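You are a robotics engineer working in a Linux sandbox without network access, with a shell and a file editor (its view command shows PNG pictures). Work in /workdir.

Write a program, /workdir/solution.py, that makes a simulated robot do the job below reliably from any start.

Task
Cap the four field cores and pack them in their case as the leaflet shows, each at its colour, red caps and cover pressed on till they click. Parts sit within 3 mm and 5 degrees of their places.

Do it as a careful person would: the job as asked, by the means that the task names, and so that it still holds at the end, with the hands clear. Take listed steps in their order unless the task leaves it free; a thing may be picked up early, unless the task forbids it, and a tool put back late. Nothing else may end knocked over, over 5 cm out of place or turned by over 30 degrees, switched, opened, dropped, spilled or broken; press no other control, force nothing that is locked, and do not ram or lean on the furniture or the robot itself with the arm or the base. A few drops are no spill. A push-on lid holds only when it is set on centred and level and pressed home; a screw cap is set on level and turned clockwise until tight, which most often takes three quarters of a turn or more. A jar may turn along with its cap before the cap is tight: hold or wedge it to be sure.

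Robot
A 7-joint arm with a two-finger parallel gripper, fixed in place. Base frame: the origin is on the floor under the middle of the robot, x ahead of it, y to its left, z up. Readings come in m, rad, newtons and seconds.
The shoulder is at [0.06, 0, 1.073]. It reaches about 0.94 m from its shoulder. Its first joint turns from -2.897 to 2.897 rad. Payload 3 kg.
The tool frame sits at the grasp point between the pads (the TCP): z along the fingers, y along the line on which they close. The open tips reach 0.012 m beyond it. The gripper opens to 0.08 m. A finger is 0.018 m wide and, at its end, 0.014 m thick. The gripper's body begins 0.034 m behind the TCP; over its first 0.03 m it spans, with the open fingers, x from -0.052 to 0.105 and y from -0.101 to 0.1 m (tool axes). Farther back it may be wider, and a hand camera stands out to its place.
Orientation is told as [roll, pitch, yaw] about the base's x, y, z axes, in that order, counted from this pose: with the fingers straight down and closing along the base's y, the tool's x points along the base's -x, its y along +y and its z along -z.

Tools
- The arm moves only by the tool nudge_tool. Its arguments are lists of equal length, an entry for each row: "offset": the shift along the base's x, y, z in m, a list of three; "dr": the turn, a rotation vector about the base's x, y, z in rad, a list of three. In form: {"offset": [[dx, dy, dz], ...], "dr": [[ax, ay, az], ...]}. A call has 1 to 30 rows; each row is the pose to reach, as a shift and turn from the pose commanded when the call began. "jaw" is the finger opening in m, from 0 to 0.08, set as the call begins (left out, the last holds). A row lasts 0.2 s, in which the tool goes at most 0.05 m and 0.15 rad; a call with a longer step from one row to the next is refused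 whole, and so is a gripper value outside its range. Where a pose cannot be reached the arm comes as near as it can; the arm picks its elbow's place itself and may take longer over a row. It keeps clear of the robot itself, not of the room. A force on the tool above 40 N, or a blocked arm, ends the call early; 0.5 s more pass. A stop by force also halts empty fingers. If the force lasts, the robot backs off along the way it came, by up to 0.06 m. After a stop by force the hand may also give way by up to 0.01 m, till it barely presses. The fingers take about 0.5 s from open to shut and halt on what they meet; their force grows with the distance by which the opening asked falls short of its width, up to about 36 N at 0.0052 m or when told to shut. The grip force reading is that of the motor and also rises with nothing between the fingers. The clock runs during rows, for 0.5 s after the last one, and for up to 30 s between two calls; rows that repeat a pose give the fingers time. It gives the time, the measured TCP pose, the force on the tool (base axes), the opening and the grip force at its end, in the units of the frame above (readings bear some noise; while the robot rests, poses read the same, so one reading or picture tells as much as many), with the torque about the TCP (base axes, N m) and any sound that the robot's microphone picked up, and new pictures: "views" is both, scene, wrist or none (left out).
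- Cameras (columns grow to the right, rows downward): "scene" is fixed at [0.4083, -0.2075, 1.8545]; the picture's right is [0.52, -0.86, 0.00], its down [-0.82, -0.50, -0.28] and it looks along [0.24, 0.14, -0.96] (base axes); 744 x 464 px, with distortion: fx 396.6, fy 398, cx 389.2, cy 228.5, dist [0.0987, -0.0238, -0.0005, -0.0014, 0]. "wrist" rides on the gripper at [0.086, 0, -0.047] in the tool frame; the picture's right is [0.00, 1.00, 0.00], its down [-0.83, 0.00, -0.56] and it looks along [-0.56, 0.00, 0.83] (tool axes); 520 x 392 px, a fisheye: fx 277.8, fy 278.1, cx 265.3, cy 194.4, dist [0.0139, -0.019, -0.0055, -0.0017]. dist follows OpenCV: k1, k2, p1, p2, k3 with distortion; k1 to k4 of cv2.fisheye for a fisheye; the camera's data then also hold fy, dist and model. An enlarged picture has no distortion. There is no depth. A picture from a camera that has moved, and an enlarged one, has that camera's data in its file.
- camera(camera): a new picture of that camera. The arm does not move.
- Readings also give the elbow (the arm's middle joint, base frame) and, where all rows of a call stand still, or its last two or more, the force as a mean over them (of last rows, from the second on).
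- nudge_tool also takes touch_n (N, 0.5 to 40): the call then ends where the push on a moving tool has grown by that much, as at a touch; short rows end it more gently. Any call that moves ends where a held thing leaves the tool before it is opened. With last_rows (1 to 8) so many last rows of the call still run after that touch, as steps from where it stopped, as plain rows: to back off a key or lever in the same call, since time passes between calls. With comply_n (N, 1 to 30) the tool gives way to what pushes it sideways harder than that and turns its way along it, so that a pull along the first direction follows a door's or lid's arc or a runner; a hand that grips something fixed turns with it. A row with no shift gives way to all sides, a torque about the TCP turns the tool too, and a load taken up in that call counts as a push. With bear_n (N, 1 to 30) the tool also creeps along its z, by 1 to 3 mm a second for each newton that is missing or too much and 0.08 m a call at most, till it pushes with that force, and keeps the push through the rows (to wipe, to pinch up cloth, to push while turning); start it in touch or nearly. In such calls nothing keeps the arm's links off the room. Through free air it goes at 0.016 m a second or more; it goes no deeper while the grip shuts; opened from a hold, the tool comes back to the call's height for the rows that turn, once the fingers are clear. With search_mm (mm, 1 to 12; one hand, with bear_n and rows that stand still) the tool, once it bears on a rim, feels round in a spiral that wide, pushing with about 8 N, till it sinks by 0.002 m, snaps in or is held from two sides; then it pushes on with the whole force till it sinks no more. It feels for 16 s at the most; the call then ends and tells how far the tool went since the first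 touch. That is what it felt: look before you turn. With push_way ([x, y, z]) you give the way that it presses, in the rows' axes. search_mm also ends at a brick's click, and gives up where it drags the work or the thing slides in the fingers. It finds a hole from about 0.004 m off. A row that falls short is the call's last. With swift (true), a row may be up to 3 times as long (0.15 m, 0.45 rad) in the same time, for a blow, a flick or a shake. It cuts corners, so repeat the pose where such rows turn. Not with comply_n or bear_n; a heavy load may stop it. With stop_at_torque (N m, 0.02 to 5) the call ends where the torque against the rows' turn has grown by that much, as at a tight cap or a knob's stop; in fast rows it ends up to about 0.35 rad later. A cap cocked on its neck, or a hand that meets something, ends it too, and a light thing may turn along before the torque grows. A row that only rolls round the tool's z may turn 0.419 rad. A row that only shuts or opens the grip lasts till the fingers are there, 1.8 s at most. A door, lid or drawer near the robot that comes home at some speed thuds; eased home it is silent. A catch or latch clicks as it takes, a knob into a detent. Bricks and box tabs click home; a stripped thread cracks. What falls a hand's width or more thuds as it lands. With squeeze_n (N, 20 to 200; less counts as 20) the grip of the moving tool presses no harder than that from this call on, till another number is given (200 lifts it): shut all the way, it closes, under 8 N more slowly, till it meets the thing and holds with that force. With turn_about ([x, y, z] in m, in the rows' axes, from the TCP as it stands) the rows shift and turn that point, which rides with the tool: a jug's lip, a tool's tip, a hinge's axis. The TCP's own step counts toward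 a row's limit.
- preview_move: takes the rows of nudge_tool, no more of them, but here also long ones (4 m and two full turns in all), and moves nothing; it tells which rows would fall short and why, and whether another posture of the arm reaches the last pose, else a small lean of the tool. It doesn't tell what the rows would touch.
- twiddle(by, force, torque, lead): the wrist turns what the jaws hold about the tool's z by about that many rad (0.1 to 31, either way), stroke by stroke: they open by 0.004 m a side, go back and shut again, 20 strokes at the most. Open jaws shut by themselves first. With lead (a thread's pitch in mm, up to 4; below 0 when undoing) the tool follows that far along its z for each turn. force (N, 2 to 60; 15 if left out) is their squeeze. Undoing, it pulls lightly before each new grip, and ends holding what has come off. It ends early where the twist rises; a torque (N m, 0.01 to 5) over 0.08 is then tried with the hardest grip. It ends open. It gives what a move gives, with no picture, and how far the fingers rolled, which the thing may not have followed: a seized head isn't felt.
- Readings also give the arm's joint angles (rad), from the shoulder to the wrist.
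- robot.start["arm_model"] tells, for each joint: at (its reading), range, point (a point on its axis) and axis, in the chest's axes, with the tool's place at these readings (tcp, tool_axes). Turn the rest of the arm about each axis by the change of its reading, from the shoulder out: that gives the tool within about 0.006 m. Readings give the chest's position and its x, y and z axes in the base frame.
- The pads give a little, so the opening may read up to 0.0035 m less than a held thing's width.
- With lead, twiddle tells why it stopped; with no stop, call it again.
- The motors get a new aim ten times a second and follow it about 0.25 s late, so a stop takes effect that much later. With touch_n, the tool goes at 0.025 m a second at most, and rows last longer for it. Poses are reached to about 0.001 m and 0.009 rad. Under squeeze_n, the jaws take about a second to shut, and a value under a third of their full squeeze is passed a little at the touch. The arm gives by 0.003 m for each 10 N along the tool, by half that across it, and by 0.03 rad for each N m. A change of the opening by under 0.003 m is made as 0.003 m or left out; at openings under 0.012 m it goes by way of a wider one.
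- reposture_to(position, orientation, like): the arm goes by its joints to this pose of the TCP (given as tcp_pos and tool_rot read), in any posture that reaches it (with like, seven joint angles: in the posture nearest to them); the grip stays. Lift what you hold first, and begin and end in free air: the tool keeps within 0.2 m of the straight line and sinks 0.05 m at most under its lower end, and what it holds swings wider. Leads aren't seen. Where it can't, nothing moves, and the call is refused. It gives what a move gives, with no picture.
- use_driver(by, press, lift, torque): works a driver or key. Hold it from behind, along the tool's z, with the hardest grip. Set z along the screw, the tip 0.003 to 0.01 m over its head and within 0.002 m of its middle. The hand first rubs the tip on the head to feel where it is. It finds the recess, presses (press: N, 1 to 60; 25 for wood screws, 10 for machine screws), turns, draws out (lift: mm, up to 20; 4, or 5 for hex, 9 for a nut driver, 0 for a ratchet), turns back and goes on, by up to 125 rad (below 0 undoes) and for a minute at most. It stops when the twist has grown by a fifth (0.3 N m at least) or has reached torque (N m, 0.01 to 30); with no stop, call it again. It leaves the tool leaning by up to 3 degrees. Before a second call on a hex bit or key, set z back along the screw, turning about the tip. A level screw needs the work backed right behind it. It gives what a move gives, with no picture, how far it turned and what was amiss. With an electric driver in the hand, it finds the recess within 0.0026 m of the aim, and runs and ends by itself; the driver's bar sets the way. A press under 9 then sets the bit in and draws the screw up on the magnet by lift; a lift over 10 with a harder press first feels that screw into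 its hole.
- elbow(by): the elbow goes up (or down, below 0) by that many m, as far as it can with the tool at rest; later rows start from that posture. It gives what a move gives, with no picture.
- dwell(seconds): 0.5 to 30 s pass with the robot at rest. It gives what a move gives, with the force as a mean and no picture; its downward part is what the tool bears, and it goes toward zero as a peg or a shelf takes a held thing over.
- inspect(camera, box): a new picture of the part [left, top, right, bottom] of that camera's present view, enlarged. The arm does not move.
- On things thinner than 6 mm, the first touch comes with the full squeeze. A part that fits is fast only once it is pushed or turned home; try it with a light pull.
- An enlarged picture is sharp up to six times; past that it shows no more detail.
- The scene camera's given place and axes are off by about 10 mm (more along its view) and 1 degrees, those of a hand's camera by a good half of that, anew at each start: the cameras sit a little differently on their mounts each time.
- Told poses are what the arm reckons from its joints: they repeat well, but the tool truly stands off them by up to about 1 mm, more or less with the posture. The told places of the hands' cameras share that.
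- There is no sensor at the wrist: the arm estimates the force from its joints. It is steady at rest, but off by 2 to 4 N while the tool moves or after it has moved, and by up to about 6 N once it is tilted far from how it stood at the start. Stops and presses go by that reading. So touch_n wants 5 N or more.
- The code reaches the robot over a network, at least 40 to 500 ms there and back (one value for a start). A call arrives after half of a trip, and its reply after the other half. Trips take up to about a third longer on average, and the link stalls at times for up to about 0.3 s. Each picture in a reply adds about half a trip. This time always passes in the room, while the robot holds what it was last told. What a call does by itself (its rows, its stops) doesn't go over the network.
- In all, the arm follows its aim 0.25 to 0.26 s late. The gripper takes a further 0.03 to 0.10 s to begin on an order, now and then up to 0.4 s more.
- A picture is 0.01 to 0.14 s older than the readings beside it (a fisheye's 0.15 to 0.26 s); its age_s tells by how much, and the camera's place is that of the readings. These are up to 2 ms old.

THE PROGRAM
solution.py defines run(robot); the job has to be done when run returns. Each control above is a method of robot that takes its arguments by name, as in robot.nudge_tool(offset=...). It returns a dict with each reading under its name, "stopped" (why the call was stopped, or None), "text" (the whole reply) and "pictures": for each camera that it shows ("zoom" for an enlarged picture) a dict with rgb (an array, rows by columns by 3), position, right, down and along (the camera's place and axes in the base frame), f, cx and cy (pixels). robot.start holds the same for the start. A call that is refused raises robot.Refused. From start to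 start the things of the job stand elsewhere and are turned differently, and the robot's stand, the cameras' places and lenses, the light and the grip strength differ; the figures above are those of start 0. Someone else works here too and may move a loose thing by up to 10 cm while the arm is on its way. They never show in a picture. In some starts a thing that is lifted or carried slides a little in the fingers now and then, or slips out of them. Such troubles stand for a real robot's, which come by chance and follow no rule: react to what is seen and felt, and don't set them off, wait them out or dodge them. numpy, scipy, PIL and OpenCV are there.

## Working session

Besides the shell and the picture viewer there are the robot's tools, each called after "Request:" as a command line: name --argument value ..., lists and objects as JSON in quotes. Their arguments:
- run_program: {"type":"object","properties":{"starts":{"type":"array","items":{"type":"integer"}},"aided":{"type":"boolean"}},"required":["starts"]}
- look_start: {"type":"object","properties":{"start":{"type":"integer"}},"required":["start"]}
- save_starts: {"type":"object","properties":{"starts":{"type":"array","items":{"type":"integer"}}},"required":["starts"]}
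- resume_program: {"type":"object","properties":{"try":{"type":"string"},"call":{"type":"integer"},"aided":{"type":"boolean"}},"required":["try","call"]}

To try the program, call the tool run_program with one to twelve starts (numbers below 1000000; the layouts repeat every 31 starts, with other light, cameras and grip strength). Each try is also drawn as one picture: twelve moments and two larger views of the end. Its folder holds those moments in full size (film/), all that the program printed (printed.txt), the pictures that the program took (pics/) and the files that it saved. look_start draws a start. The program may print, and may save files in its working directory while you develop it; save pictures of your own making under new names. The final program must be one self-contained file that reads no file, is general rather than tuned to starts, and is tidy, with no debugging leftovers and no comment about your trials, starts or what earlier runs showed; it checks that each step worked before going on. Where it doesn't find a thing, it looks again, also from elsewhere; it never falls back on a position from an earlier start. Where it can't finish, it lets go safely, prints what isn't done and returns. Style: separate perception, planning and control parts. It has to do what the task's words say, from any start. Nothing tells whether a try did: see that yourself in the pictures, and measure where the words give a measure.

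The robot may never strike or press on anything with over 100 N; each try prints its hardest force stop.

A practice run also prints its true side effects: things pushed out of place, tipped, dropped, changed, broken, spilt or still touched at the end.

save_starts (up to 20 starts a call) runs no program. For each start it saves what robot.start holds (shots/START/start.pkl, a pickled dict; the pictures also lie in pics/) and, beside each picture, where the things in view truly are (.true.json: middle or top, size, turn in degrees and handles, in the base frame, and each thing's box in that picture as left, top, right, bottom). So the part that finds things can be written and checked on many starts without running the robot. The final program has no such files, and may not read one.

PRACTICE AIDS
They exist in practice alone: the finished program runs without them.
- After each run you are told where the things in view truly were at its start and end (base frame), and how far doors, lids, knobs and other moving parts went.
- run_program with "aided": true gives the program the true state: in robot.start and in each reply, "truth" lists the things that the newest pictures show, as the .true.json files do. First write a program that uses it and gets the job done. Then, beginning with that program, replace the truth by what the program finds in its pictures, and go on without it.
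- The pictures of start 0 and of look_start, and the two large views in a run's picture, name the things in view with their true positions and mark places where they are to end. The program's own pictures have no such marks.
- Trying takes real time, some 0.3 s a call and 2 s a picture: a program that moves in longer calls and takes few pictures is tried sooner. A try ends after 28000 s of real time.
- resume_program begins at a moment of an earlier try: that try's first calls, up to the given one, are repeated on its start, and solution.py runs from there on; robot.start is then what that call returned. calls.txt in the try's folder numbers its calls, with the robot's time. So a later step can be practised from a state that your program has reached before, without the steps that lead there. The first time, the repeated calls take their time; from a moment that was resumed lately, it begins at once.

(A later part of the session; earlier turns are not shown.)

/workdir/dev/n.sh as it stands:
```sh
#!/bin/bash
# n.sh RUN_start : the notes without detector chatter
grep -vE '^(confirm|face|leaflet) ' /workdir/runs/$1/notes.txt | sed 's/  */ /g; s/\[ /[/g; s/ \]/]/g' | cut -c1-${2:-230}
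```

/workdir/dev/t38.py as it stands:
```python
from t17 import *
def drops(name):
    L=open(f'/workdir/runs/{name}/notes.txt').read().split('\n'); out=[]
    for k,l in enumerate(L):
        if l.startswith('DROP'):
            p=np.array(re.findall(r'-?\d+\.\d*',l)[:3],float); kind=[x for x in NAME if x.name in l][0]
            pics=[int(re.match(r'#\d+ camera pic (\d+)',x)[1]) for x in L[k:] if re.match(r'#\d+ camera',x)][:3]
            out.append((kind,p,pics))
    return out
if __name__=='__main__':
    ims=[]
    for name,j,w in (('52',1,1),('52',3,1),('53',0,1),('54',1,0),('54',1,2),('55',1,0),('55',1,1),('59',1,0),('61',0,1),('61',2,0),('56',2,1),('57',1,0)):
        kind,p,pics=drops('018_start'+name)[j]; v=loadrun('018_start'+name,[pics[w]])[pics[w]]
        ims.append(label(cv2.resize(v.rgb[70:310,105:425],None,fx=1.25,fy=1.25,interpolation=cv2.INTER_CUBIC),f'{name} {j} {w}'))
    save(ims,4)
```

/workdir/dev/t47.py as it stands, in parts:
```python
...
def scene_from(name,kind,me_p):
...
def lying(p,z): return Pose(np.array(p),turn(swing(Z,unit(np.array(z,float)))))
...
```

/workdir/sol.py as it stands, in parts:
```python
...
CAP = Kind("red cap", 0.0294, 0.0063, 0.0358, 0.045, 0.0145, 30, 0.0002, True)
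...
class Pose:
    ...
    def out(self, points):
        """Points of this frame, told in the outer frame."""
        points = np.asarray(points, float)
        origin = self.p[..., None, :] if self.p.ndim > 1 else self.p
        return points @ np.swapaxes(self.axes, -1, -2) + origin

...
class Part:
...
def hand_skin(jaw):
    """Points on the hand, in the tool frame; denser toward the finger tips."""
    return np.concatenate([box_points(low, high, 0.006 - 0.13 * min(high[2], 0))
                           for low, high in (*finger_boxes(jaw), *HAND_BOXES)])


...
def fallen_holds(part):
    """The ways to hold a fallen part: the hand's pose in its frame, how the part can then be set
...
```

Request:
run_program --starts '[70,71,72,73,67,63]' --aided true

```text
start 70: the program ran to its end; ended at 1511 s after 545 calls; force stops 0; side effects: none; picture: runs/025_start70/film.png
truly, at the start (base frame, m): foot cap middle [0.259, 0.474, 0.748], turned -52.0 degrees; field core middle [0.071, 0.557, 0.765], turned 20.0 degrees; foot cap middle [0.178, 0.582, 0.748], turned 169.0 degrees; field core middle [0.466, 0.155, 0.765], turned 123.0 degrees; foot cap middle [0.373, 0.668, 0.748], turned 49.0 degrees; field core middle [0.598, 0.007, 0.765], turned -94.0 degrees; foot cap middle [0.316, 0.733, 0.748], turned 129.0 degrees; field core middle [0.214, 0.38, 0.765], turned 27.0 degrees; top cap middle [0.589, 0.169, 0.746], turned 69.0 degrees; top cap middle [0.669, 0.105, 0.746], turned 46.0 degrees; top cap middle [0.726, 0.281, 0.746], turned 46.0 degrees; top cap middle [0.78, 0.201, 0.746], turned 131.0 degrees; case cover middle [0.502, 0.477, 0.786], turned -47.0 degrees; core case middle [0.438, 0.339, 0.752], turned -45.0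 degrees
truly, at the end (base frame, m): foot cap middle [0.522, 0.263, 0.764], turned -29.0 degrees; field core middle [0.361, 0.424, 0.784], turned -44.0 degrees; foot cap middle [0.469, 0.316, 0.764], turned 161.0 degrees; field core middle [0.415, 0.37, 0.784], turned -46.0 degrees; foot cap middle [0.361, 0.424, 0.764], turned 141.0 degrees; field core middle [0.469, 0.316, 0.784], turned -46.0 degrees; foot cap middle [0.415, 0.369, 0.764], turned -73.0 degrees; field core middle [0.522, 0.264, 0.784], turned -45.0 degrees; top cap middle [0.522, 0.264, 0.806], turned -148.0 degrees; top cap middle [0.488, 0.116, 0.746], turned 156.0 degrees; top cap middle [0.726, 0.281, 0.746], turned 46.0 degrees; top cap middle [0.78, 0.201, 0.746], turned 131.0 degrees; case cover middle [0.502, 0.477, 0.786], turned -47.0 degrees; core case middle [0.438, 0.339, 0.752], turned -45.0 degrees
Trying again: a foot cap is not where it was.
Trying again: a core slipped out of the fingers.
   core [-177   -5   79] -> ([-197, -4, 2], 90) held
   core  -> ([-231, -16, 0], 0) 
Trying again: a red cap slipped out of the fingers.
   red cap [ 48 -49  81] -> ([59, -112, -19], 180) held
   red cap  -> None held
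   red cap  -> ([165, -135, -19], 180) held
   red cap  -> ([165, -135, -19], 180) held
   red cap  -> ([164, -135, -19], 180) held
   red cap  -> ([165, -135, -19], 180) held
   red cap  -> None held
   red cap  -> ([141, -137, -19], 180) held
   red cap  -> ([194, -127, -19], 180) held
   red cap  -> ([194, -128, -19], 180) held
Stopped: a red cap is astray. Not done: red cap 3, red cap 2, red cap 1, last label check, case check, cover.

start 71: the program ran to its end; ended at 1315 s after 502 calls; force stops 0; side effects: none; picture: runs/025_start71/film.png
truly, at the start (base frame, m): foot cap middle [0.339, 0.481, 0.748], turned -45.0 degrees; field core middle [0.198, 0.509, 0.765], turned 43.0 degrees; foot cap middle [0.247, 0.575, 0.748], turned -50.0 degrees; field core middle [0.581, 0.076, 0.765], turned -107.0 degrees; foot cap middle [0.377, 0.559, 0.748], turned -51.0 degrees; field core middle [0.691, -0.046, 0.765], turned -157.0 degrees; foot cap middle [0.435, 0.644, 0.748], turned 123.0 degrees; field core middle [0.302, 0.37, 0.765], turned -36.0 degrees; top cap middle [0.655, 0.165, 0.746], turned 28.0 degrees; top cap middle [0.876, 0.053, 0.746], turned 16.0 degrees; top cap middle [0.759, 0.284, 0.746], turned 74.0 degrees; top cap middle [0.742, 0.067, 0.746], turned 32.0 degrees; case cover middle [0.6, 0.458, 0.786], turned -47.0 degrees; core case middle [0.508, 0.339, 0.752], turned -45.0 degrees
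truly, at the end (base frame, m): foot cap middle [0.594, 0.263, 0.764], turned -22.0 degrees; field core middle [0.432, 0.424, 0.784], turned -45.0 degrees; foot cap middle [0.54, 0.316, 0.764], turned -13.0 degrees; field core middle [0.486, 0.37, 0.784], turned -45.0 degrees; foot cap middle [0.486, 0.369, 0.764], turned -44.0 degrees; field core middle [0.541, 0.316, 0.784], turned -44.0 degrees; foot cap middle [0.432, 0.424, 0.764], turned -152.0 degrees; field core middle [0.594, 0.264, 0.784], turned -45.0 degrees; top cap middle [0.594, 0.264, 0.806], turned 178.0 degrees; top cap middle [0.876, 0.053, 0.746], turned 16.0 degrees; top cap middle [0.508, 0.149, 0.746], turned 101.0 degrees; top cap middle [0.541, 0.316, 0.806], turned 33.0 degrees; case cover middle [0.6, 0.458, 0.786], turned -47.0 degrees; core case middle [0.508, 0.339, 0.752], turned -45.0 degrees
Trying again: a foot cap has moved.
Trying again: a red cap slipped out of the fingers.
   red cap [-26 -66  81] -> ([-27, -148, -19], 180) held
   red cap  -> ([111, -136, -19], 180) held
   red cap  -> None held
Trying again: a red cap slipped out of the fingers.
   red cap  -> ([115, -138, -19], 180) held
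   red cap  -> ([114, -139, -19], 180) held
   red cap  -> None held
   red cap  -> ([113, -140, -19], 180) held
   red cap  -> None held
   red cap  -> ([134, -139, -19], 180) held
Stopped: a red cap is astray. Not done: red cap 2, red cap 1, last label check, case check, cover.

start 72: the program ran to its end; ended at 1177 s after 467 calls; force stops 0; side effects: none; picture: runs/025_start72/film.png
truly, at the start (base frame, m): foot cap middle [0.275, 0.558, 0.748], turned -57.0 degrees; field core middle [0.164, 0.482, 0.765], turned -143.0 degrees; foot cap middle [0.136, 0.573, 0.748], turned -69.0 degrees; field core middle [0.427, 0.218, 0.765], turned 174.0 degrees; foot cap middle [0.381, 0.678, 0.748], turned -75.0 degrees; field core middle [0.615, 0.112, 0.765], turned 132.0 degrees; foot cap middle [0.339, 0.794, 0.748], turned 138.0 degrees; field core middle [0.294, 0.384, 0.765], turned 146.0 degrees; top cap middle [0.543, 0.178, 0.746], turned 28.0 degrees; top cap middle [0.707, 0.23, 0.746], turned 133.0 degrees; top cap middle [0.61, 0.253, 0.746], turned 66.0 degrees; top cap middle [0.687, 0.063, 0.746], turned 13.0 degrees; case cover middle [0.551, 0.517, 0.786], turned -48.0 degrees
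truly, at the end (base frame, m): foot cap middle [0.469, 0.386, 0.764], turned -80.0 degrees; field core middle [0.362, 0.494, 0.784], turned -45.0 degrees; foot cap middle [0.522, 0.333, 0.764], turned 179.0 degrees; field core middle [0.415, 0.441, 0.784], turned -45.0 degrees; foot cap middle [0.415, 0.441, 0.764], turned 68.0 degrees; field core middle [0.469, 0.386, 0.784], turned -46.0 degrees; foot cap middle [0.362, 0.494, 0.764], turned 176.0 degrees; field core middle [0.522, 0.332, 0.784], turned -45.0 degrees; top cap middle [0.471, 0.183, 0.77], turned 42.0 degrees; top cap middle [0.707, 0.23, 0.746], turned 133.0 degrees; top cap middle [0.61, 0.253, 0.746], turned 66.0 degrees; top cap middle [0.687, 0.063, 0.746], turned 13.0 degrees; case cover middle [0.551, 0.517, 0.786], turned -48.0 degrees; core case middle [0.438, 0.409, 0.752], turned -45.0 degrees
Trying again: a core slipped out of the fingers.
   core [ 71 -83  79] -> ([72, -146, 3], 90) held
   core  -> ([6, -126, 3], 90) held
   core  -> ([6, -126, 1], 0) 
Trying again: a core slipped out of the fingers.
   core [-178    6   79] -> ([-198, 4, 3], 90) held
   core  -> ([-231, -8, 1], 0) 
Trying again: a red cap slipped out of the fingers.
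   red cap [141 -21  81] -> ([196, -66, -10], 163) held
   red cap  -> ([184, -141, 6], 90) 
Trying again: there is no room to pick up a red cap.
   red cap  -> ([184, -141, 6], 90) 
Trying again: there is no room to pick up a red cap.
   red cap  -> ([184, -141, 6], 90) 
Trying again: there is no room to pick up a red cap.
   red cap  -> ([184, -141, 6], 90) 
Trying again: there is no room to pick up a red cap.
   red cap  -> ([184, -141, 6], 90) 
Stopped: there is no room to pick up a red cap. Not done: red cap 4, red cap 3, red cap 2, red cap 1, last label check, case check, cover.

start 73: the program ran to its end; ended at 1375 s after 508 calls; force stops 0; side effects: none; picture: runs/025_start73/film.png
truly, at the start (base frame, m): foot cap middle [0.407, 0.499, 0.748], turned -43.0 degrees; field core middle [0.222, 0.455, 0.765], turned 84.0 degrees; foot cap middle [0.292, 0.611, 0.748], turned -70.0 degrees; field core middle [0.605, 0.113, 0.765], turned -39.0 degrees; foot cap middle [0.526, 0.609, 0.748], turned 110.0 degrees; field core middle [0.687, 0.022, 0.765], turned -51.0 degrees; foot cap middle [0.45, 0.68, 0.748], turned -35.0 degrees; field core middle [0.411, 0.318, 0.765], turned -26.0 degrees; top cap middle [0.719, 0.149, 0.746], turned 171.0 degrees; top cap middle [0.837, 0.042, 0.746], turned -163.0 degrees; top cap middle [0.83, 0.211, 0.746], turned 55.0 degrees; top cap middle [0.925, 0.144, 0.746], turned -46.0 degrees; case cover middle [0.668, 0.441, 0.786], turned -45.0 degrees; core case middle [0.579, 0.339, 0.752], turned -45.0 degrees
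truly, at the end (base frame, m): 
Trying again: a foot cap is not where it was.
Trying again: a foot cap is not where it was.
Trying again: a core slipped out of the fingers.
   core [ 54 -71  79] -> ([53, -82, 11], 29) held
   core  -> ([64, -136, 1], 0) 
Trying again: a red cap slipped out of the fingers.
   red cap [133  -2  81] -> ([215, -12, -18], 180) held
   red cap  -> ([258, -11, -18], 180) held
   red cap  -> None held
   red cap  -> ([282, -11, -18], 180) held
   red cap  -> None held
   red cap  -> ([284, -12, -18], 180) held
   red cap  -> ([285, -11, -18], 180) held
   red cap  -> None held
   red cap  -> ([287, -11, -18], 180) held
   red cap  -> ([288, -11, -18], 180) held
Stopped: a red cap is astray. Not done: red cap 4, red cap 3, red cap 2, red cap 1, last label check, case check, cover.

start 67: the program did not end by itself; ended at 1109 s after 428 calls; force stops 0; side effects: none; picture: runs/025_start67/film.png
truly, at the start (base frame, m): foot cap middle [0.203, 0.577, 0.748], turned -65.0 degrees; field core middle [0.033, 0.65, 0.765], turned -26.0 degrees; foot cap middle [0.173, 0.676, 0.748], turned -41.0 degrees; field core middle [0.423, 0.246, 0.765], turned -103.0 degrees; foot cap middle [0.325, 0.781, 0.748], turned 36.0 degrees; field core middle [0.515, 0.156, 0.765], turned -140.0 degrees; foot cap middle [0.078, 0.762, 0.748], turned 149.0 degrees; field core middle [0.172, 0.487, 0.765], turned 46.0 degrees; top cap middle [0.541, 0.269, 0.746], turned 66.0 degrees; top cap middle [0.63, 0.17, 0.746], turned 32.0 degrees; top cap middle [0.63, 0.433, 0.746], turned 36.0 degrees; top cap middle [0.738, 0.332, 0.746], turned 65.0 degrees; case cover middle [0.455, 0.605, 0.786], turned -40.0 degrees; core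 case middle [0.402, 0.445, 0.752], turned -45.0 degrees
truly, at the end (base frame, m): foot cap middle [0.488, 0.369, 0.764], turned -43.0 degrees; field core middle [0.326, 0.53, 0.784], turned -45.0 degrees; foot cap middle [0.435, 0.423, 0.764], turned -46.0 degrees; field core middle [0.381, 0.476, 0.784], turned -45.0 degrees; foot cap middle [0.326, 0.53, 0.764], turned 103.0 degrees; field core middle [0.435, 0.423, 0.784], turned -45.0 degrees; foot cap middle [0.381, 0.476, 0.764], turned 164.0 degrees; field core middle [0.489, 0.369, 0.784], turned -45.0 degrees; top cap middle [0.489, 0.369, 0.806], turned -70.0 degrees; top cap middle [0.31, 0.346, 0.746], turned -72.0 degrees; top cap middle [0.63, 0.433, 0.746], turned 36.0 degrees; top cap middle [0.738, 0.332, 0.746], turned 65.0 degrees; case cover middle [0.47, 0.56, 0.786], turned -40.0 degrees; core case middle [0.402, 0.445, 0.752], turned -45.0 degrees; leaflet middle [0.707, 0.655, 0.873], turned -42.0 degrees
Trying again: a core slipped out of the fingers.
   core [ 46 -49  79] -> ([30, -86, 9], 27) held
   core  -> ([30, -128, 0], 0) 
Trying again: a red cap slipped out of the fingers.
   red cap [114   0  82] -> ([117, 1, 42], 0) held
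   red cap  -> ([233, -9, -19], 0) 
Trying again: a red cap slipped out of the fingers.
   red cap [ 47 -44  81] -> ([-46, -92, -10], 163) 
Trying again: the fingers missed a red cap.

start 63: the program did not end by itself; ended at 908 s after 356 calls; force stops 0; side effects: none; picture: runs/025_start63/film.png
truly, at the start (base frame, m): foot cap middle [0.212, 0.436, 0.748], turned -151.0 degrees; field core middle [0.093, 0.512, 0.765], turned -28.0 degrees; foot cap middle [0.158, 0.588, 0.748], turned 38.0 degrees; field core middle [0.408, 0.179, 0.765], turned -111.0 degrees; foot cap middle [0.327, 0.582, 0.748], turned -128.0 degrees; field core middle [0.509, 0.098, 0.765], turned -172.0 degrees; foot cap middle [0.276, 0.702, 0.748], turned 104.0 degrees; field core middle [0.255, 0.341, 0.765], turned -95.0 degrees; top cap middle [0.577, 0.167, 0.746], turned 53.0 degrees; top cap middle [0.791, 0.081, 0.746], turned -77.0 degrees; top cap middle [0.647, 0.217, 0.746], turned 41.0 degrees; top cap middle [0.65, 0.098, 0.746], turned 121.0 degrees; case cover middle [0.55, 0.423, 0.786], turned -43.0 degrees; core case middle [0.438, 0.339, 0.752], turned -45.0 degrees
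truly, at the end (base frame, m): foot cap middle [0.522, 0.263, 0.764], turned -173.0 degrees; field core middle [0.361, 0.424, 0.784], turned -45.0 degrees; foot cap middle [0.47, 0.317, 0.764], turned -6.0 degrees; field core middle [0.415, 0.37, 0.784], turned -45.0 degrees; foot cap middle [0.415, 0.37, 0.764], turned -105.0 degrees; field core middle [0.469, 0.317, 0.784], turned -46.0 degrees; foot cap middle [0.361, 0.424, 0.764], turned 112.0 degrees; field core middle [0.522, 0.263, 0.784], turned -45.0 degrees; top cap middle [0.562, 0.129, 0.746], turned 63.0 degrees; top cap middle [0.791, 0.081, 0.746], turned -77.0 degrees; top cap middle [0.647, 0.217, 0.746], turned 41.0 degrees; top cap middle [0.65, 0.098, 0.746], turned 121.0 degrees; case cover middle [0.55, 0.423, 0.786], turned -43.0 degrees; core case middle [0.438, 0.339, 0.752], turned -45.0 degrees
Trying again: a core slipped out of the fingers.
   core [ 47 -53  89] -> ([95, -145, 2], 0) held
   core  -> ([-185, -135, 4], 90) held
   core  -> ([-187, -134, 2], 0) 
Trying again: a red cap slipped out of the fingers.
   red cap [133  -2  81] -> ([208, -12, -17], 180) held
```

```bash
cd /workdir/runs; ls 025_start67 025_start63; tail -5 025_start67/printed.txt; tail -5 025_start67/calls.txt | cut -c1-200; tail -5 025_start63/calls.txt | cut -c1-200; free -m; tail -1 025_start70/notes.txt
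```

```text
025_start63:
calls.txt
film
film.png
pics
printed.txt
solution.py

025_start67:
calls.txt
film
film.png
pics
printed.txt
solution.py
   red cap [114   0  82] -> ([117, 1, 42], 0) held
   red cap  -> ([233, -9, -19], 0) 
Trying again: a red cap slipped out of the fingers.
   red cap [ 47 -44  81] -> ([-46, -92, -10], 163) 
Trying again: the fingers missed a red cap.
424 1097.1 s nudge_tool
425 1100.9 s nudge_tool
426 1101.3 s camera
427 1108.0 s nudge_tool
428 1108.5 s camera
352 899.8 s elbow
353 901.7 s reposture_to
354 901.8 s camera
355 908.0 s nudge_tool
356 908.1 s camera
               total        used        free      shared  buff/cache   available
Mem:            3984         375        3449          13         387        3608
Swap:              0           0           0
cpu 692.3069
```

```bash
cd /workdir/runs; cat 025_start63/printed.txt; for r in 020_start64 022_start64 023_start64; do echo $r; cat $r/printed.txt | tail -5; tail -2 $r/calls.txt; done; ls -la --time-style=full-iso 025_*/printed.txt 025_*/solution.py; ls -la --time-style=full-iso 025_start63/pics | tail -3;  ls -la --time-style=full-iso 025_start67/pics | tail -3; dmesg 2>/dev/null | tail -5
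```

```text
Trying again: a core slipped out of the fingers.
   core [ 47 -53  89] -> ([95, -145, 2], 0) held
   core  -> ([-185, -135, 4], 90) held
   core  -> ([-187, -134, 2], 0) 
Trying again: a red cap slipped out of the fingers.
   red cap [133  -2  81] -> ([208, -12, -17], 180) held
020_start64
elbow: [0.3861, -0.0078, 1.0551]
out of reach, approached as far as the arm can: row 1
chest position: [0.0001, 0.0001, 1.0729]
chest axes: [[1.0, 0.0, 0.0], [0.0, 1.0, 0.0], [0.0, 0.0, 1.0]]
{'at': [0.89308, -0.04643, 0.00838, 2.20837, 0.00035, 0.97965, 0.90076], 'range': [[-2.86234, 2.86234], [-1.72788, 1.72788], [-2.86234, 2.86234], [0.10472, 3.03687], [-2.86234, 2.86234], [-0.57596, 3.12414], [-3.64774, 2.07694]], 'point': [[0.06, 0.0, 0.0], [0.06, 0.0, 0.0], [0.0508, -0.0114, 0.3157], [0.1019, 0.0532, 0.3195], [0.3283, 0.3393, 0.1739], [0.3283, 0.3393, 0.1739], [0.383, 0.4083, 0.0669]], 'axis': [[0.0, 0.0, 1.0], [-0.779, 0.627, 0.0], [-0.0291, -0.0361, 0.9989], [-0.7842, 0.6205, -0.0004], [0.5153, 0.651, -0.5574], [-0.7841, 0.6207, 0.0], [0.0, -0.0001, -1.0]], 'slides': [False, False, False, False, False, False, False], 'tcp': [0.383, 0.4082, -0.0331], 'tool_axes': [[-1.0, -0.0004, 0.0], [-0.0004, 1.0, -0.0001], [0.0, -0.0001, -1.0]]}
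151 349.4 s elbow
152 350.3 s elbow
022_start64
175.2 [0.4077, 0.2036, 0.8806] [0.002, -0.002, 1.381] [1.665, -0.113, -1.178, 2.714, -0.225, 0.482, -0.691] [0.1361, 0.003, 1.3909] None None
176.0 [0.4077, 0.2036, 0.8806] [0.002, -0.002, 1.381] [1.665, -0.113, -1.178, 2.714, -0.225, 0.482, -0.691] [0.1361, 0.003, 1.3909] row 1 None
176.9 [0.4077, 0.2036, 0.8806] [0.002, -0.002, 1.381] [1.665, -0.113, -1.178, 2.714, -0.225, 0.482, -0.691] [0.1361, 0.003, 1.3909] row 1 None
179.6 [0.4076, 0.2036, 0.8805] [-0.002, -0.002, 1.381] [0.599, -0.049, -0.07, 2.721, -0.005, 0.466, -0.846] [0.1191, 0.033, 1.3929] None None
69 176.9 s elbow
70 179.6 s reposture_to
023_start64
204.1 [0.4425, 0.5373, 0.8415] [-0.004, -0.003, -0.174] [1.695, 0.892, -0.871, 1.723, 0.824, 0.939, 0.658] [0.0881, 0.285, 1.2299] None None
205.6 [0.4435, 0.5375, 0.842] [0.0, 0.002, -0.175] [1.22, 0.66, -0.295, 1.766, 0.265, 0.756, 0.963] [0.1711, 0.232, 1.2741] row 1 None
206.5 [0.4431, 0.5377, 0.842] [0.0, 0.004, -0.175] [1.22, 0.66, -0.297, 1.766, 0.267, 0.756, 0.962] [0.1711, 0.232, 1.2741] row 1 None
207.6 [0.4433, 0.5378, 0.8424] [0.0, 0.002, -0.175] [1.023, 0.635, -0.079, 1.772, 0.072, 0.738, 1.082] [0.1979, 0.2131, 1.2781] None None
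88 206.5 s elbow
89 207.6 s reposture_to
-rw-r--r-- 1 agent agent    279 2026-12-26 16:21:08.154205882 +0000 025_start63/printed.txt
-rw-r--r-- 1 agent agent 110493 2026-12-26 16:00:56.368363791 +0000 025_start63/solution.py
-rw-r--r-- 1 agent agent    417 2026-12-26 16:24:02.530446299 +0000 025_start67/printed.txt
-rw-r--r-- 1 agent agent 110493 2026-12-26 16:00:56.670457454 +0000 025_start67/solution.py
-rw-r--r-- 1 agent agent    757 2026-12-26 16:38:50.078205882 +0000 025_start70/printed.txt
-rw-r--r-- 1 agent agent 110493 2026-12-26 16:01:18.565069221 +0000 025_start70/solution.py
-rw-r--r-- 1 agent agent    591 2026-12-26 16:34:53.178958428 +0000 025_start71/printed.txt
-rw-r--r-- 1 agent agent 110493 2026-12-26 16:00:55.772212994 +0000 025_start71/solution.py
-rw-r--r-- 1 agent agent    943 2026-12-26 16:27:28.734205882 +0000 025_start72/printed.txt
-rw-r--r-- 1 agent agent 110493 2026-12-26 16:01:18.493281537 +0000 025_start72/solution.py
-rw-r--r-- 1 agent agent    785 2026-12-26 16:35:05.366205882 +0000 025_start73/printed.txt
-rw-r--r-- 1 agent agent 110493 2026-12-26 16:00:56.321876935 +0000 025_start73/solution.py
-rw-r--r-- 1 agent agent 293287 1970-01-01 00:00:00.000000000 +0000 403_wrist.png
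-rw-r--r-- 1 agent agent    277 1970-01-01 00:00:00.000000000 +0000 405_wrist.json
-rw-r--r-- 1 agent agent 282015 1970-01-01 00:00:00.000000000 +0000 405_wrist.png
-rw-r--r-- 1 agent agent 288937 1970-01-01 00:00:00.000000000 +0000 480_wrist.png
-rw-r--r-- 1 agent agent    276 1970-01-01 00:00:00.000000000 +0000 482_wrist.json
-rw-r--r-- 1 agent agent 299219 1970-01-01 00:00:00.000000000 +0000 482_wrist.png
```

```bash
cd /workdir/dev; sed -n 30,60p t47.py; cat t39.py | head -30; ./n.sh 025_start72 170 | grep -n -E "^(fallen|pickup|best park|took|SETBACK|DROP)" | tail -22; ./n.sh 025_start71 170 | grep -n -E "^(fallen|pickup|best park|took|SETBACK|DROP)" | tail -42 | head -24
```

```text
            s=plan_parking(sc,kind,held,g.stance,g.rest); print('  ',sol.NOTES[-1],np.round(wrist_of(s)[1:],2),'%.1fs'%(time.time()-t0))
        except Setback as e: print('  ',e); return
        f=hand_pose(s)@held
        if f.tilt<0.1: return True
def lying(p,z): return Pose(np.array(p),turn(swing(Z,unit(np.array(z,float)))))
if __name__=='__main__':
  for name,kind,f in (('019_start67',CORE,lying([0.3825,0.2916,0.7665],[-.707,-.707,0])),('019_start69',CORE,lying([0.3369,0.5849,0.7665],[-.707,.707,0])),('019_start66',CORE,lying([0.4528,0.2817,0.7665],[-.69,-.72,0])),
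        ('019_start63',CORE,lying([0.291,0.277,0.765],[0.001,0,-1])),('019_start68',CAP,lying([0.6238,0.2917,0.7465],[0.001,0,-1]))):
    print(name); chain(scene_from(name,kind,f.p),kind,f)
from t38 import *
def cases(names):
  for name in names:
    log=pickle.load(open(f'/workdir/runs/{name}/log.pkl','rb')); prev=[]
    for j,(kind,p,pics) in enumerate(drops(name)):
        V=list(loadrun(name,pics).values()); T=[]
        for i in pics:
            T+=[t for t in log[i]['truth'] if not any(t['name']==u['name'] and np.linalg.norm(np.subtract(t['centre'],u['centre']))<0.008 for u in T)]
        before=[t for e in log[:pics[0]] for t in e['truth'] if t['name']==NAME[kind]]
        new=[t for t in T if t['name']==NAME[kind] and min(np.linalg.norm(np.subtract(t['centre'],u['centre'])) for u in before)>0.012]
        if not new: continue
        me=near(new,NAME[kind],p); sc=Scene(true_case(T),0,0)
        for t in T:
            for k in NAME:
                if t['name']==NAME[k] and t is not me:
                    c=np.array(t['centre'])+(k is COVER)*0.04*Z
                    sc.loose.append(Part(k,Pose.level(c,np.radians(t['yaw']))))
        for v in V: v.clear=v.without([b for q in sc.of_kind(kind) for b in q.bodies()])
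        yield name,j,kind,p,V,me,sc
if __name__=='__main__':
  for name,j,kind,p,V,me,sc in cases([f'018_start{s}' for s in sys.argv[1:]]):
    t0=time.time(); sol.NOTES.clear(); f=find_fallen(V,kind,Pose(p),0.05,sc)
    print(name[-2:],j,kind.name,'dist %.0f'%(1000*np.linalg.norm((np.array(me['centre'])-p)[:2])),'tilt',me['tilt'],f and (np.round(1000*(f.p-me['centre']),1),round(np.degrees(f.tilt))),sol.NOTES[-1].split(']')[-1],'%.0fs'%(time.time()-t0))
971:pickup red cap [0.479 0.1736 0.7688 0.6122 0.4787 2.318] -0.0191 -0.0007 0.
972:pickup red cap [0.479 0.1736 0.7688 0.6122 0.4787 2.318] -0.0191 -0.0007 0.
973:pickup red cap [0.479 0.1736 0.7688 0.6122 0.4787 2.318] -0.0191 -0.0007 0.
974:pickup red cap [0.479 0.1736 0.7688 0.6122 0.4787 2.318] -0.0191 -0.0007 0.
975:pickup red cap [0.479 0.1736 0.7688 0.6122 0.4787 2.318] -0.0191 -0.0007 0.
976:SETBACK there is no room to pick up a red cap
977:SETBACK a red cap is astray
1001:fallen red cap [0.4707 0.1828 0.7693] [0.6611 -0.7503 -0.0011] 0.9651 258 [0.97 0.95]
1014:pickup red cap [0.4787 0.1736 0.7686 0.5549 0.5607 2.2647] -0.0207 -0.0007 0.
1015:pickup red cap [0.4787 0.1736 0.7686 0.5549 0.5607 2.2647] -0.0207 -0.0007 0.
1016:pickup red cap [0.4787 0.1736 0.7686 0.5549 0.5607 2.2647] -0.0207 -0.0007 0.
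1017:pickup red cap [0.4787 0.1736 0.7686 0.5549 0.5607 2.2647] -0.0207 -0.0007 0.
1018:pickup red cap [0.4787 0.1736 0.7686 0.5549 0.5607 2.2647] -0.0207 -0.0007 0.
1019:SETBACK there is no room to pick up a red cap
1020:SETBACK a red cap is astray
1044:fallen red cap [0.471 0.183 0.7693] [0.6569 -0.7539 0.0135] 0.8605 258 [0.86 0.85]
1057:pickup red cap [0.479 0.1738 0.7687 0.5734 0.5169 2.2805] -0.0181 -0.0007 0.
1058:pickup red cap [0.479 0.1738 0.7687 0.5734 0.5169 2.2805] -0.0181 -0.0007 0.
1059:pickup red cap [0.479 0.1738 0.7687 0.5734 0.5169 2.2805] -0.0181 -0.0007 0.
1060:pickup red cap [0.479 0.1738 0.7687 0.5734 0.5169 2.2805] -0.0181 -0.0007 0.
1061:pickup red cap [0.479 0.1738 0.7687 0.5734 0.5169 2.2805] -0.0181 -0.0007 0.
1062:SETBACK there is no room to pick up a red cap
720:pickup red cap [0.4957 0.1664 0.7591 -0.0157 0.0051 -1.3596] 0.012 0.038 3.1416
721:pickup red cap [0.4957 0.1664 0.7591 -0.0157 0.0051 -1.3596] 0.012 0.038 3.1416
728:took [0.0001 0.0003 0.0117] 0.0581
729:best park [0.4954 0.1661 0.7589 0.0008 -0.0011 -1.1835] 0.009
735:SETBACK a red cap slipped out of the fingers
736:SETBACK a red cap is astray
761:fallen red cap [0.496 0.1623 0.7468] [0.0162 0.029 0.9994] 0.8411 258 [0.81 0.84]
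767:pickup red cap [0.4962 0.1626 0.759 -0.029 0.0162 -1.2632] 0.0079 0.038 3.1416
768:pickup red cap [0.4962 0.1626 0.759 -0.029 0.0162 -1.2632] 0.0079 0.038 3.1416
775:took [0.0003 -0.0004 0.0123] 0.0574
776:best park [0.4966 0.1621 0.7595 0.0007 0.0024 -1.0894] 0.0071
785:SETBACK a red cap is astray
813:fallen red cap [0.495 0.1622 0.7469] [0.0037 0.0127 0.9999] 0.8953 258 [0.89 0.9]
819:pickup red cap [0.4951 0.1624 0.7591 -0.0127 0.0037 -1.264] 0.0103 0.038 3.1416
820:pickup red cap [0.4951 0.1624 0.7591 -0.0127 0.0037 -1.264] 0.0103 0.038 3.1416
827:took [-0.0002 0.0002 0.0119] 0.0581
828:best park [0.4948 0.1624 0.7592 0.0013 -0.0023 -1.4385] 0.02
837:SETBACK a red cap is astray
863:fallen red cap [0.4948 0.1624 0.7469] [0.0254 0.009 0.9996] 0.938 258 [0.94 0.93]
869:pickup red cap [0.4951 0.1625 0.7591 -0.009 0.0254 -1.3147] 0.012 0.038 3.1416
870:pickup red cap [0.4951 0.1625 0.7591 -0.009 0.0254 -1.3147] 0.012 0.038 3.1416
878:took [0.0001 -0.0003 0.0122] 0.0578
879:best park [0.4951 0.1623 0.7594 0.0034 -0.0016 -1.4876] 0.02
888:SETBACK a red cap is astray
```

```bash
cd /workdir/dev; cat > t54.py <<'EOF'
from t47 import *
f=lying([0.488,0.1164,0.7465],[0.001,0,-1]); part=Part(CAP,f,fallen=True)
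sc=scene_from('025_start70',CAP,f.p)
for hand,rest,cost in fallen_holds(part):
    if rest.tilt<3:
        h=f@hand
        if h.axes[2,2]<-0.3: print(np.round(hand.p*1000,1),'lean',np.round(np.degrees(np.arccos(-h.axes[2,2]))),np.round(h.axes[:,0],2),'rest',round(rest.tilt,2),round(cost,4),'tips',round((h.out(hand_skin(0.075))[:,2].min()-0.74)*1000,1), 'rest lean', np.degrees(np.arccos(-(rest@hand).axes[2,2])).round())
EOF
python3 t54.py | head -70; sed -n 1,12p <(./n.sh 025_start72 170 | grep -E "^(fallen|pickup|best park|took)" | tail -36)
```

```text
[-6.1  0.  -2.9] lean 55.0 [-0.57  0.    0.82] rest 1.57 0.0251 tips -11.3 rest lean 35.0
[-2.5  0.   0.2] lean 60.0 [-0.5   0.    0.87] rest 1.57 0.0172 tips -19.7 rest lean 30.0
[-4.2  0.  -0.8] lean 60.0 [-0.5   0.    0.87] rest 1.57 0.0184 tips -18.7 rest lean 30.0
[-6.   0.  -1.8] lean 60.0 [-0.5   0.    0.87] rest 1.57 0.0196 tips -17.7 rest lean 30.0
[ 0.   0.  -4.1] lean 60.0 [-0.5   0.    0.87] rest 1.57 0.0161 tips -15.4 rest lean 30.0
[-1.7  0.  -5.1] lean 60.0 [-0.5   0.    0.87] rest 1.57 0.0156 tips -14.4 rest lean 30.0
[-3.5  0.  -6.1] lean 60.0 [-0.5   0.    0.87] rest 1.57 0.0166 tips -13.4 rest lean 30.0
[ 2.5  0.  -8.4] lean 60.0 [-0.5   0.    0.87] rest 1.57 0.0216 tips -11.0 rest lean 30.0
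[ 0.8  0.  -9.4] lean 60.0 [-0.5   0.    0.87] rest 1.57 0.0211 tips -10.0 rest lean 30.0
[ -1.    0.  -10.4] lean 60.0 [-0.5   0.    0.87] rest 1.57 0.0206 tips -9.0 rest lean 30.0
[-2.1  0.   1.1] lean 65.0 [-0.42  0.    0.91] rest 1.57 0.0173 tips -25.6 rest lean 25.0
[-3.9  0.   0.2] lean 65.0 [-0.42  0.    0.91] rest 1.57 0.0185 tips -24.7 rest lean 25.0
[-5.7  0.  -0.6] lean 65.0 [-0.42  0.    0.91] rest 1.57 0.0197 tips -23.9 rest lean 25.0
[ 0.   0.  -3.5] lean 65.0 [-0.42  0.    0.91] rest 1.57 0.0143 tips -21.0 rest lean 25.0
[-1.8  0.  -4.3] lean 65.0 [-0.42  0.    0.91] rest 1.57 0.0155 tips -20.2 rest lean 25.0
[-3.6  0.  -5.2] lean 65.0 [-0.42  0.    0.91] rest 1.57 0.0167 tips -19.4 rest lean 25.0
[ 2.1  0.  -8. ] lean 65.0 [-0.42  0.    0.91] rest 1.57 0.0173 tips -16.5 rest lean 25.0
[ 0.3  0.  -8.8] lean 65.0 [-0.42  0.    0.91] rest 1.57 0.0185 tips -15.7 rest lean 25.0
[-1.5  0.  -9.7] lean 65.0 [-0.42  0.    0.91] rest 1.57 0.0197 tips -14.8 rest lean 25.0
[-1.7  0.   1.9] lean 70.0 [-0.34  0.    0.94] rest 1.57 0.0174 tips -31.2 rest lean 20.0
[-3.6  0.   1.2] lean 70.0 [-0.34  0.    0.94] rest 1.57 0.0186 tips -30.5 rest lean 20.0
[-5.5  0.   0.5] lean 70.0 [-0.34  0.    0.94] rest 1.57 0.0198 tips -29.8 rest lean 20.0
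[ 0.   0.  -2.8] lean 70.0 [-0.34  0.    0.94] rest 1.57 0.0144 tips -26.5 rest lean 20.0
[-1.9  0.  -3.5] lean 70.0 [-0.34  0.    0.94] rest 1.57 0.0156 tips -25.8 rest lean 20.0
[-3.8  0.  -4.2] lean 70.0 [-0.34  0.    0.94] rest 1.57 0.0168 tips -25.1 rest lean 20.0
[ 1.7  0.  -7.5] lean 70.0 [-0.34  0.    0.94] rest 1.57 0.0174 tips -21.8 rest lean 20.0
[-0.2  0.  -8.2] lean 70.0 [-0.34  0.    0.94] rest 1.57 0.0186 tips -21.1 rest lean 20.0
[-2.   0.  -8.9] lean 70.0 [-0.34  0.    0.94] rest 1.57 0.0198 tips -20.4 rest lean 20.0
[-1.7  0.  -7.5] lean 70.0 [-0.34  0.   -0.94] rest 1.57 0.0174 tips -73.9 rest lean 20.0
[ 0.2  0.  -8.2] lean 70.0 [-0.34  0.   -0.94] rest 1.57 0.0186 tips -73.2 rest lean 20.0
[ 2.   0.  -8.9] lean 70.0 [-0.34  0.   -0.94] rest 1.57 0.0198 tips -72.5 rest lean 20.0
[ 0.   0.  -2.8] lean 70.0 [-0.34  0.   -0.94] rest 1.57 0.0144 tips -78.6 rest lean 20.0
[ 1.9  0.  -3.5] lean 70.0 [-0.34  0.   -0.94] rest 1.57 0.0156 tips -77.9 rest lean 20.0
[ 3.8  0.  -4.2] lean 70.0 [-0.34  0.   -0.94] rest 1.57 0.0168 tips -77.2 rest lean 20.0
[1.7 0.  1.9] lean 70.0 [-0.34  0.   -0.94] rest 1.57 0.0174 tips -83.3 rest lean 20.0
[3.6 0.  1.2] lean 70.0 [-0.34  0.   -0.94] rest 1.57 0.0186 tips -82.6 rest lean 20.0
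[5.5 0.  0.5] lean 70.0 [-0.34  0.   -0.94] rest 1.57 0.0198 tips -81.9 rest lean 20.0
[-2.1  0.  -8. ] lean 65.0 [-0.42  0.   -0.91] rest 1.57 0.0173 tips -66.6 rest lean 25.0
[-0.3  0.  -8.8] lean 65.0 [-0.42  0.   -0.91] rest 1.57 0.0185 tips -65.7 rest lean 25.0
[ 1.5  0.  -9.7] lean 65.0 [-0.42  0.   -0.91] rest 1.57 0.0197 tips -64.9 rest lean 25.0
[ 0.   0.  -3.5] lean 65.0 [-0.42  0.   -0.91] rest 1.57 0.0143 tips -71.1 rest lean 25.0
[ 1.8  0.  -4.3] lean 65.0 [-0.42  0.   -0.91] rest 1.57 0.0155 tips -70.2 rest lean 25.0
[ 3.6  0.  -5.2] lean 65.0 [-0.42  0.   -0.91] rest 1.57 0.0167 tips -69.4 rest lean 25.0
[2.1 0.  1.1] lean 65.0 [-0.42  0.   -0.91] rest 1.57 0.0173 tips -75.6 rest lean 25.0
[3.9 0.  0.2] lean 65.0 [-0.42  0.   -0.91] rest 1.57 0.0185 tips -74.8 rest lean 25.0
[ 5.7  0.  -0.6] lean 65.0 [-0.42  0.   -0.91] rest 1.57 0.0197 tips -73.9 rest lean 25.0
[-2.5  0.  -8.4] lean 60.0 [-0.5   0.   -0.87] rest 1.57 0.0172 tips -58.7 rest lean 30.0
[-0.8  0.  -9.4] lean 60.0 [-0.5   0.   -0.87] rest 1.57 0.0184 tips -57.7 rest lean 30.0
[  1.    0.  -10.4] lean 60.0 [-0.5   0.   -0.87] rest 1.57 0.0196 tips -56.7 rest lean 30.0
[ 0.   0.  -4.1] lean 60.0 [-0.5   0.   -0.87] rest 1.57 0.0142 tips -63.0 rest lean 30.0
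[ 1.7  0.  -5.1] lean 60.0 [-0.5   0.   -0.87] rest 1.57 0.0154 tips -62.0 rest lean 30.0
[ 3.5  0.  -6.1] lean 60.0 [-0.5   0.   -0.87] rest 1.57 0.0166 tips -61.0 rest lean 30.0
[2.5 0.  0.2] lean 60.0 [-0.5   0.   -0.87] rest 1.57 0.0172 tips -67.4 rest lean 30.0
[ 4.2  0.  -0.8] lean 60.0 [-0.5   0.   -0.87] rest 1.57 0.0184 tips -66.4 rest lean 30.0
[ 6.   0.  -1.8] lean 60.0 [-0.5   0.   -0.87] rest 1.57 0.0196 tips -65.4 rest lean 30.0
[-2.9  0.  -8.8] lean 55.0 [-0.57  0.   -0.82] rest 1.57 0.017 tips -50.3 rest lean 35.0
[-1.2  0.  -9.9] lean 55.0 [-0.57  0.   -0.82] rest 1.57 0.0182 tips -49.2 rest lean 35.0
[  0.4   0.  -11.1] lean 55.0 [-0.57  0.   -0.82] rest 1.57 0.0194 tips -48.0 rest lean 35.0
[ 0.   0.  -4.7] lean 55.0 [-0.57  0.   -0.82] rest 1.57 0.014 tips -54.4 rest lean 35.0
[ 1.6  0.  -5.9] lean 55.0 [-0.57  0.   -0.82] rest 1.57 0.0152 tips -53.3 rest lean 35.0
[ 3.3  0.  -7. ] lean 55.0 [-0.57  0.   -0.82] rest 1.57 0.0164 tips -52.1 rest lean 35.0
[ 2.9  0.  -0.6] lean 55.0 [-0.57  0.   -0.82] rest 1.57 0.017 tips -58.5 rest lean 35.0
[ 4.5  0.  -1.8] lean 55.0 [-0.57  0.   -0.82] rest 1.57 0.0182 tips -57.4 rest lean 35.0
[ 6.1  0.  -2.9] lean 55.0 [-0.57  0.   -0.82] rest 1.57 0.0194 tips -56.2 rest lean 35.0
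[-3.2  0.  -9.1] lean 50.0 [-0.64  0.   -0.77] rest 1.57 0.0169 tips -41.5 rest lean 40.0
[ -1.7   0.  -10.4] lean 50.0 [-0.64  0.   -0.77] rest 1.57 0.0181 tips -40.2 rest lean 40.0
[ -0.1   0.  -11.7] lean 50.0 [-0.64  0.   -0.77] rest 1.57 0.0193 tips -38.9 rest lean 40.0
[ 0.   0.  -5.3] lean 50.0 [-0.64  0.   -0.77] rest 1.57 0.0139 tips -45.4 rest lean 40.0
[ 1.5  0.  -6.6] lean 50.0 [-0.64  0.   -0.77] rest 1.57 0.0151 tips -44.1 rest lean 40.0
[ 3.1  0.  -7.8] lean 50.0 [-0.64  0.   -0.77] rest 1.57 0.0163 tips -42.8 rest lean 40.0
took [0.0003 -0.0007 0.0078] 0.058
fallen red cap [0.5318 0.2269 0.7538] [0.169 -0.2479 0.9539] 0.7578 256 [0.75 0.76]
pickup red cap [0.5288 0.2284 0.7614 -0.0779 -0.236 -0.6923] 0.0092 0.0206 1.5708
pickup red cap [0.5288 0.2284 0.7614 -0.0779 -0.236 -0.6923] 0.0092 0.0206 1.5708
took [-0.0018 0.0003 0.0085] 0.058
best park [0.4674 0.1865 0.7751 -0.796 -0.6791 2.2775] 0.0062
fallen red cap [0.4709 0.183 0.7692] [0.6569 -0.754 0.0037] 0.9186 258 [0.89 0.92]
pickup red cap [0.4789 0.1739 0.7686 0.5885 0.5145 2.2868] -0.0191 -0.0007 0.
pickup red cap [0.4789 0.1739 0.7686 0.5885 0.5145 2.2868] -0.0191 -0.0007 0.
pickup red cap [0.4789 0.1739 0.7686 0.5885 0.5145 2.2868] -0.0191 -0.0007 0.
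pickup red cap [0.4789 0.1739 0.7686 0.5885 0.5145 2.2868] -0.0191 -0.0007 0.
pickup red cap [0.4789 0.1739 0.7686 0.5885 0.5145 2.2868] -0.0191 -0.0007 0.Exception ignored on flushing sys.stdout:
BrokenPipeError: [Errno 32] Broken pipe
```

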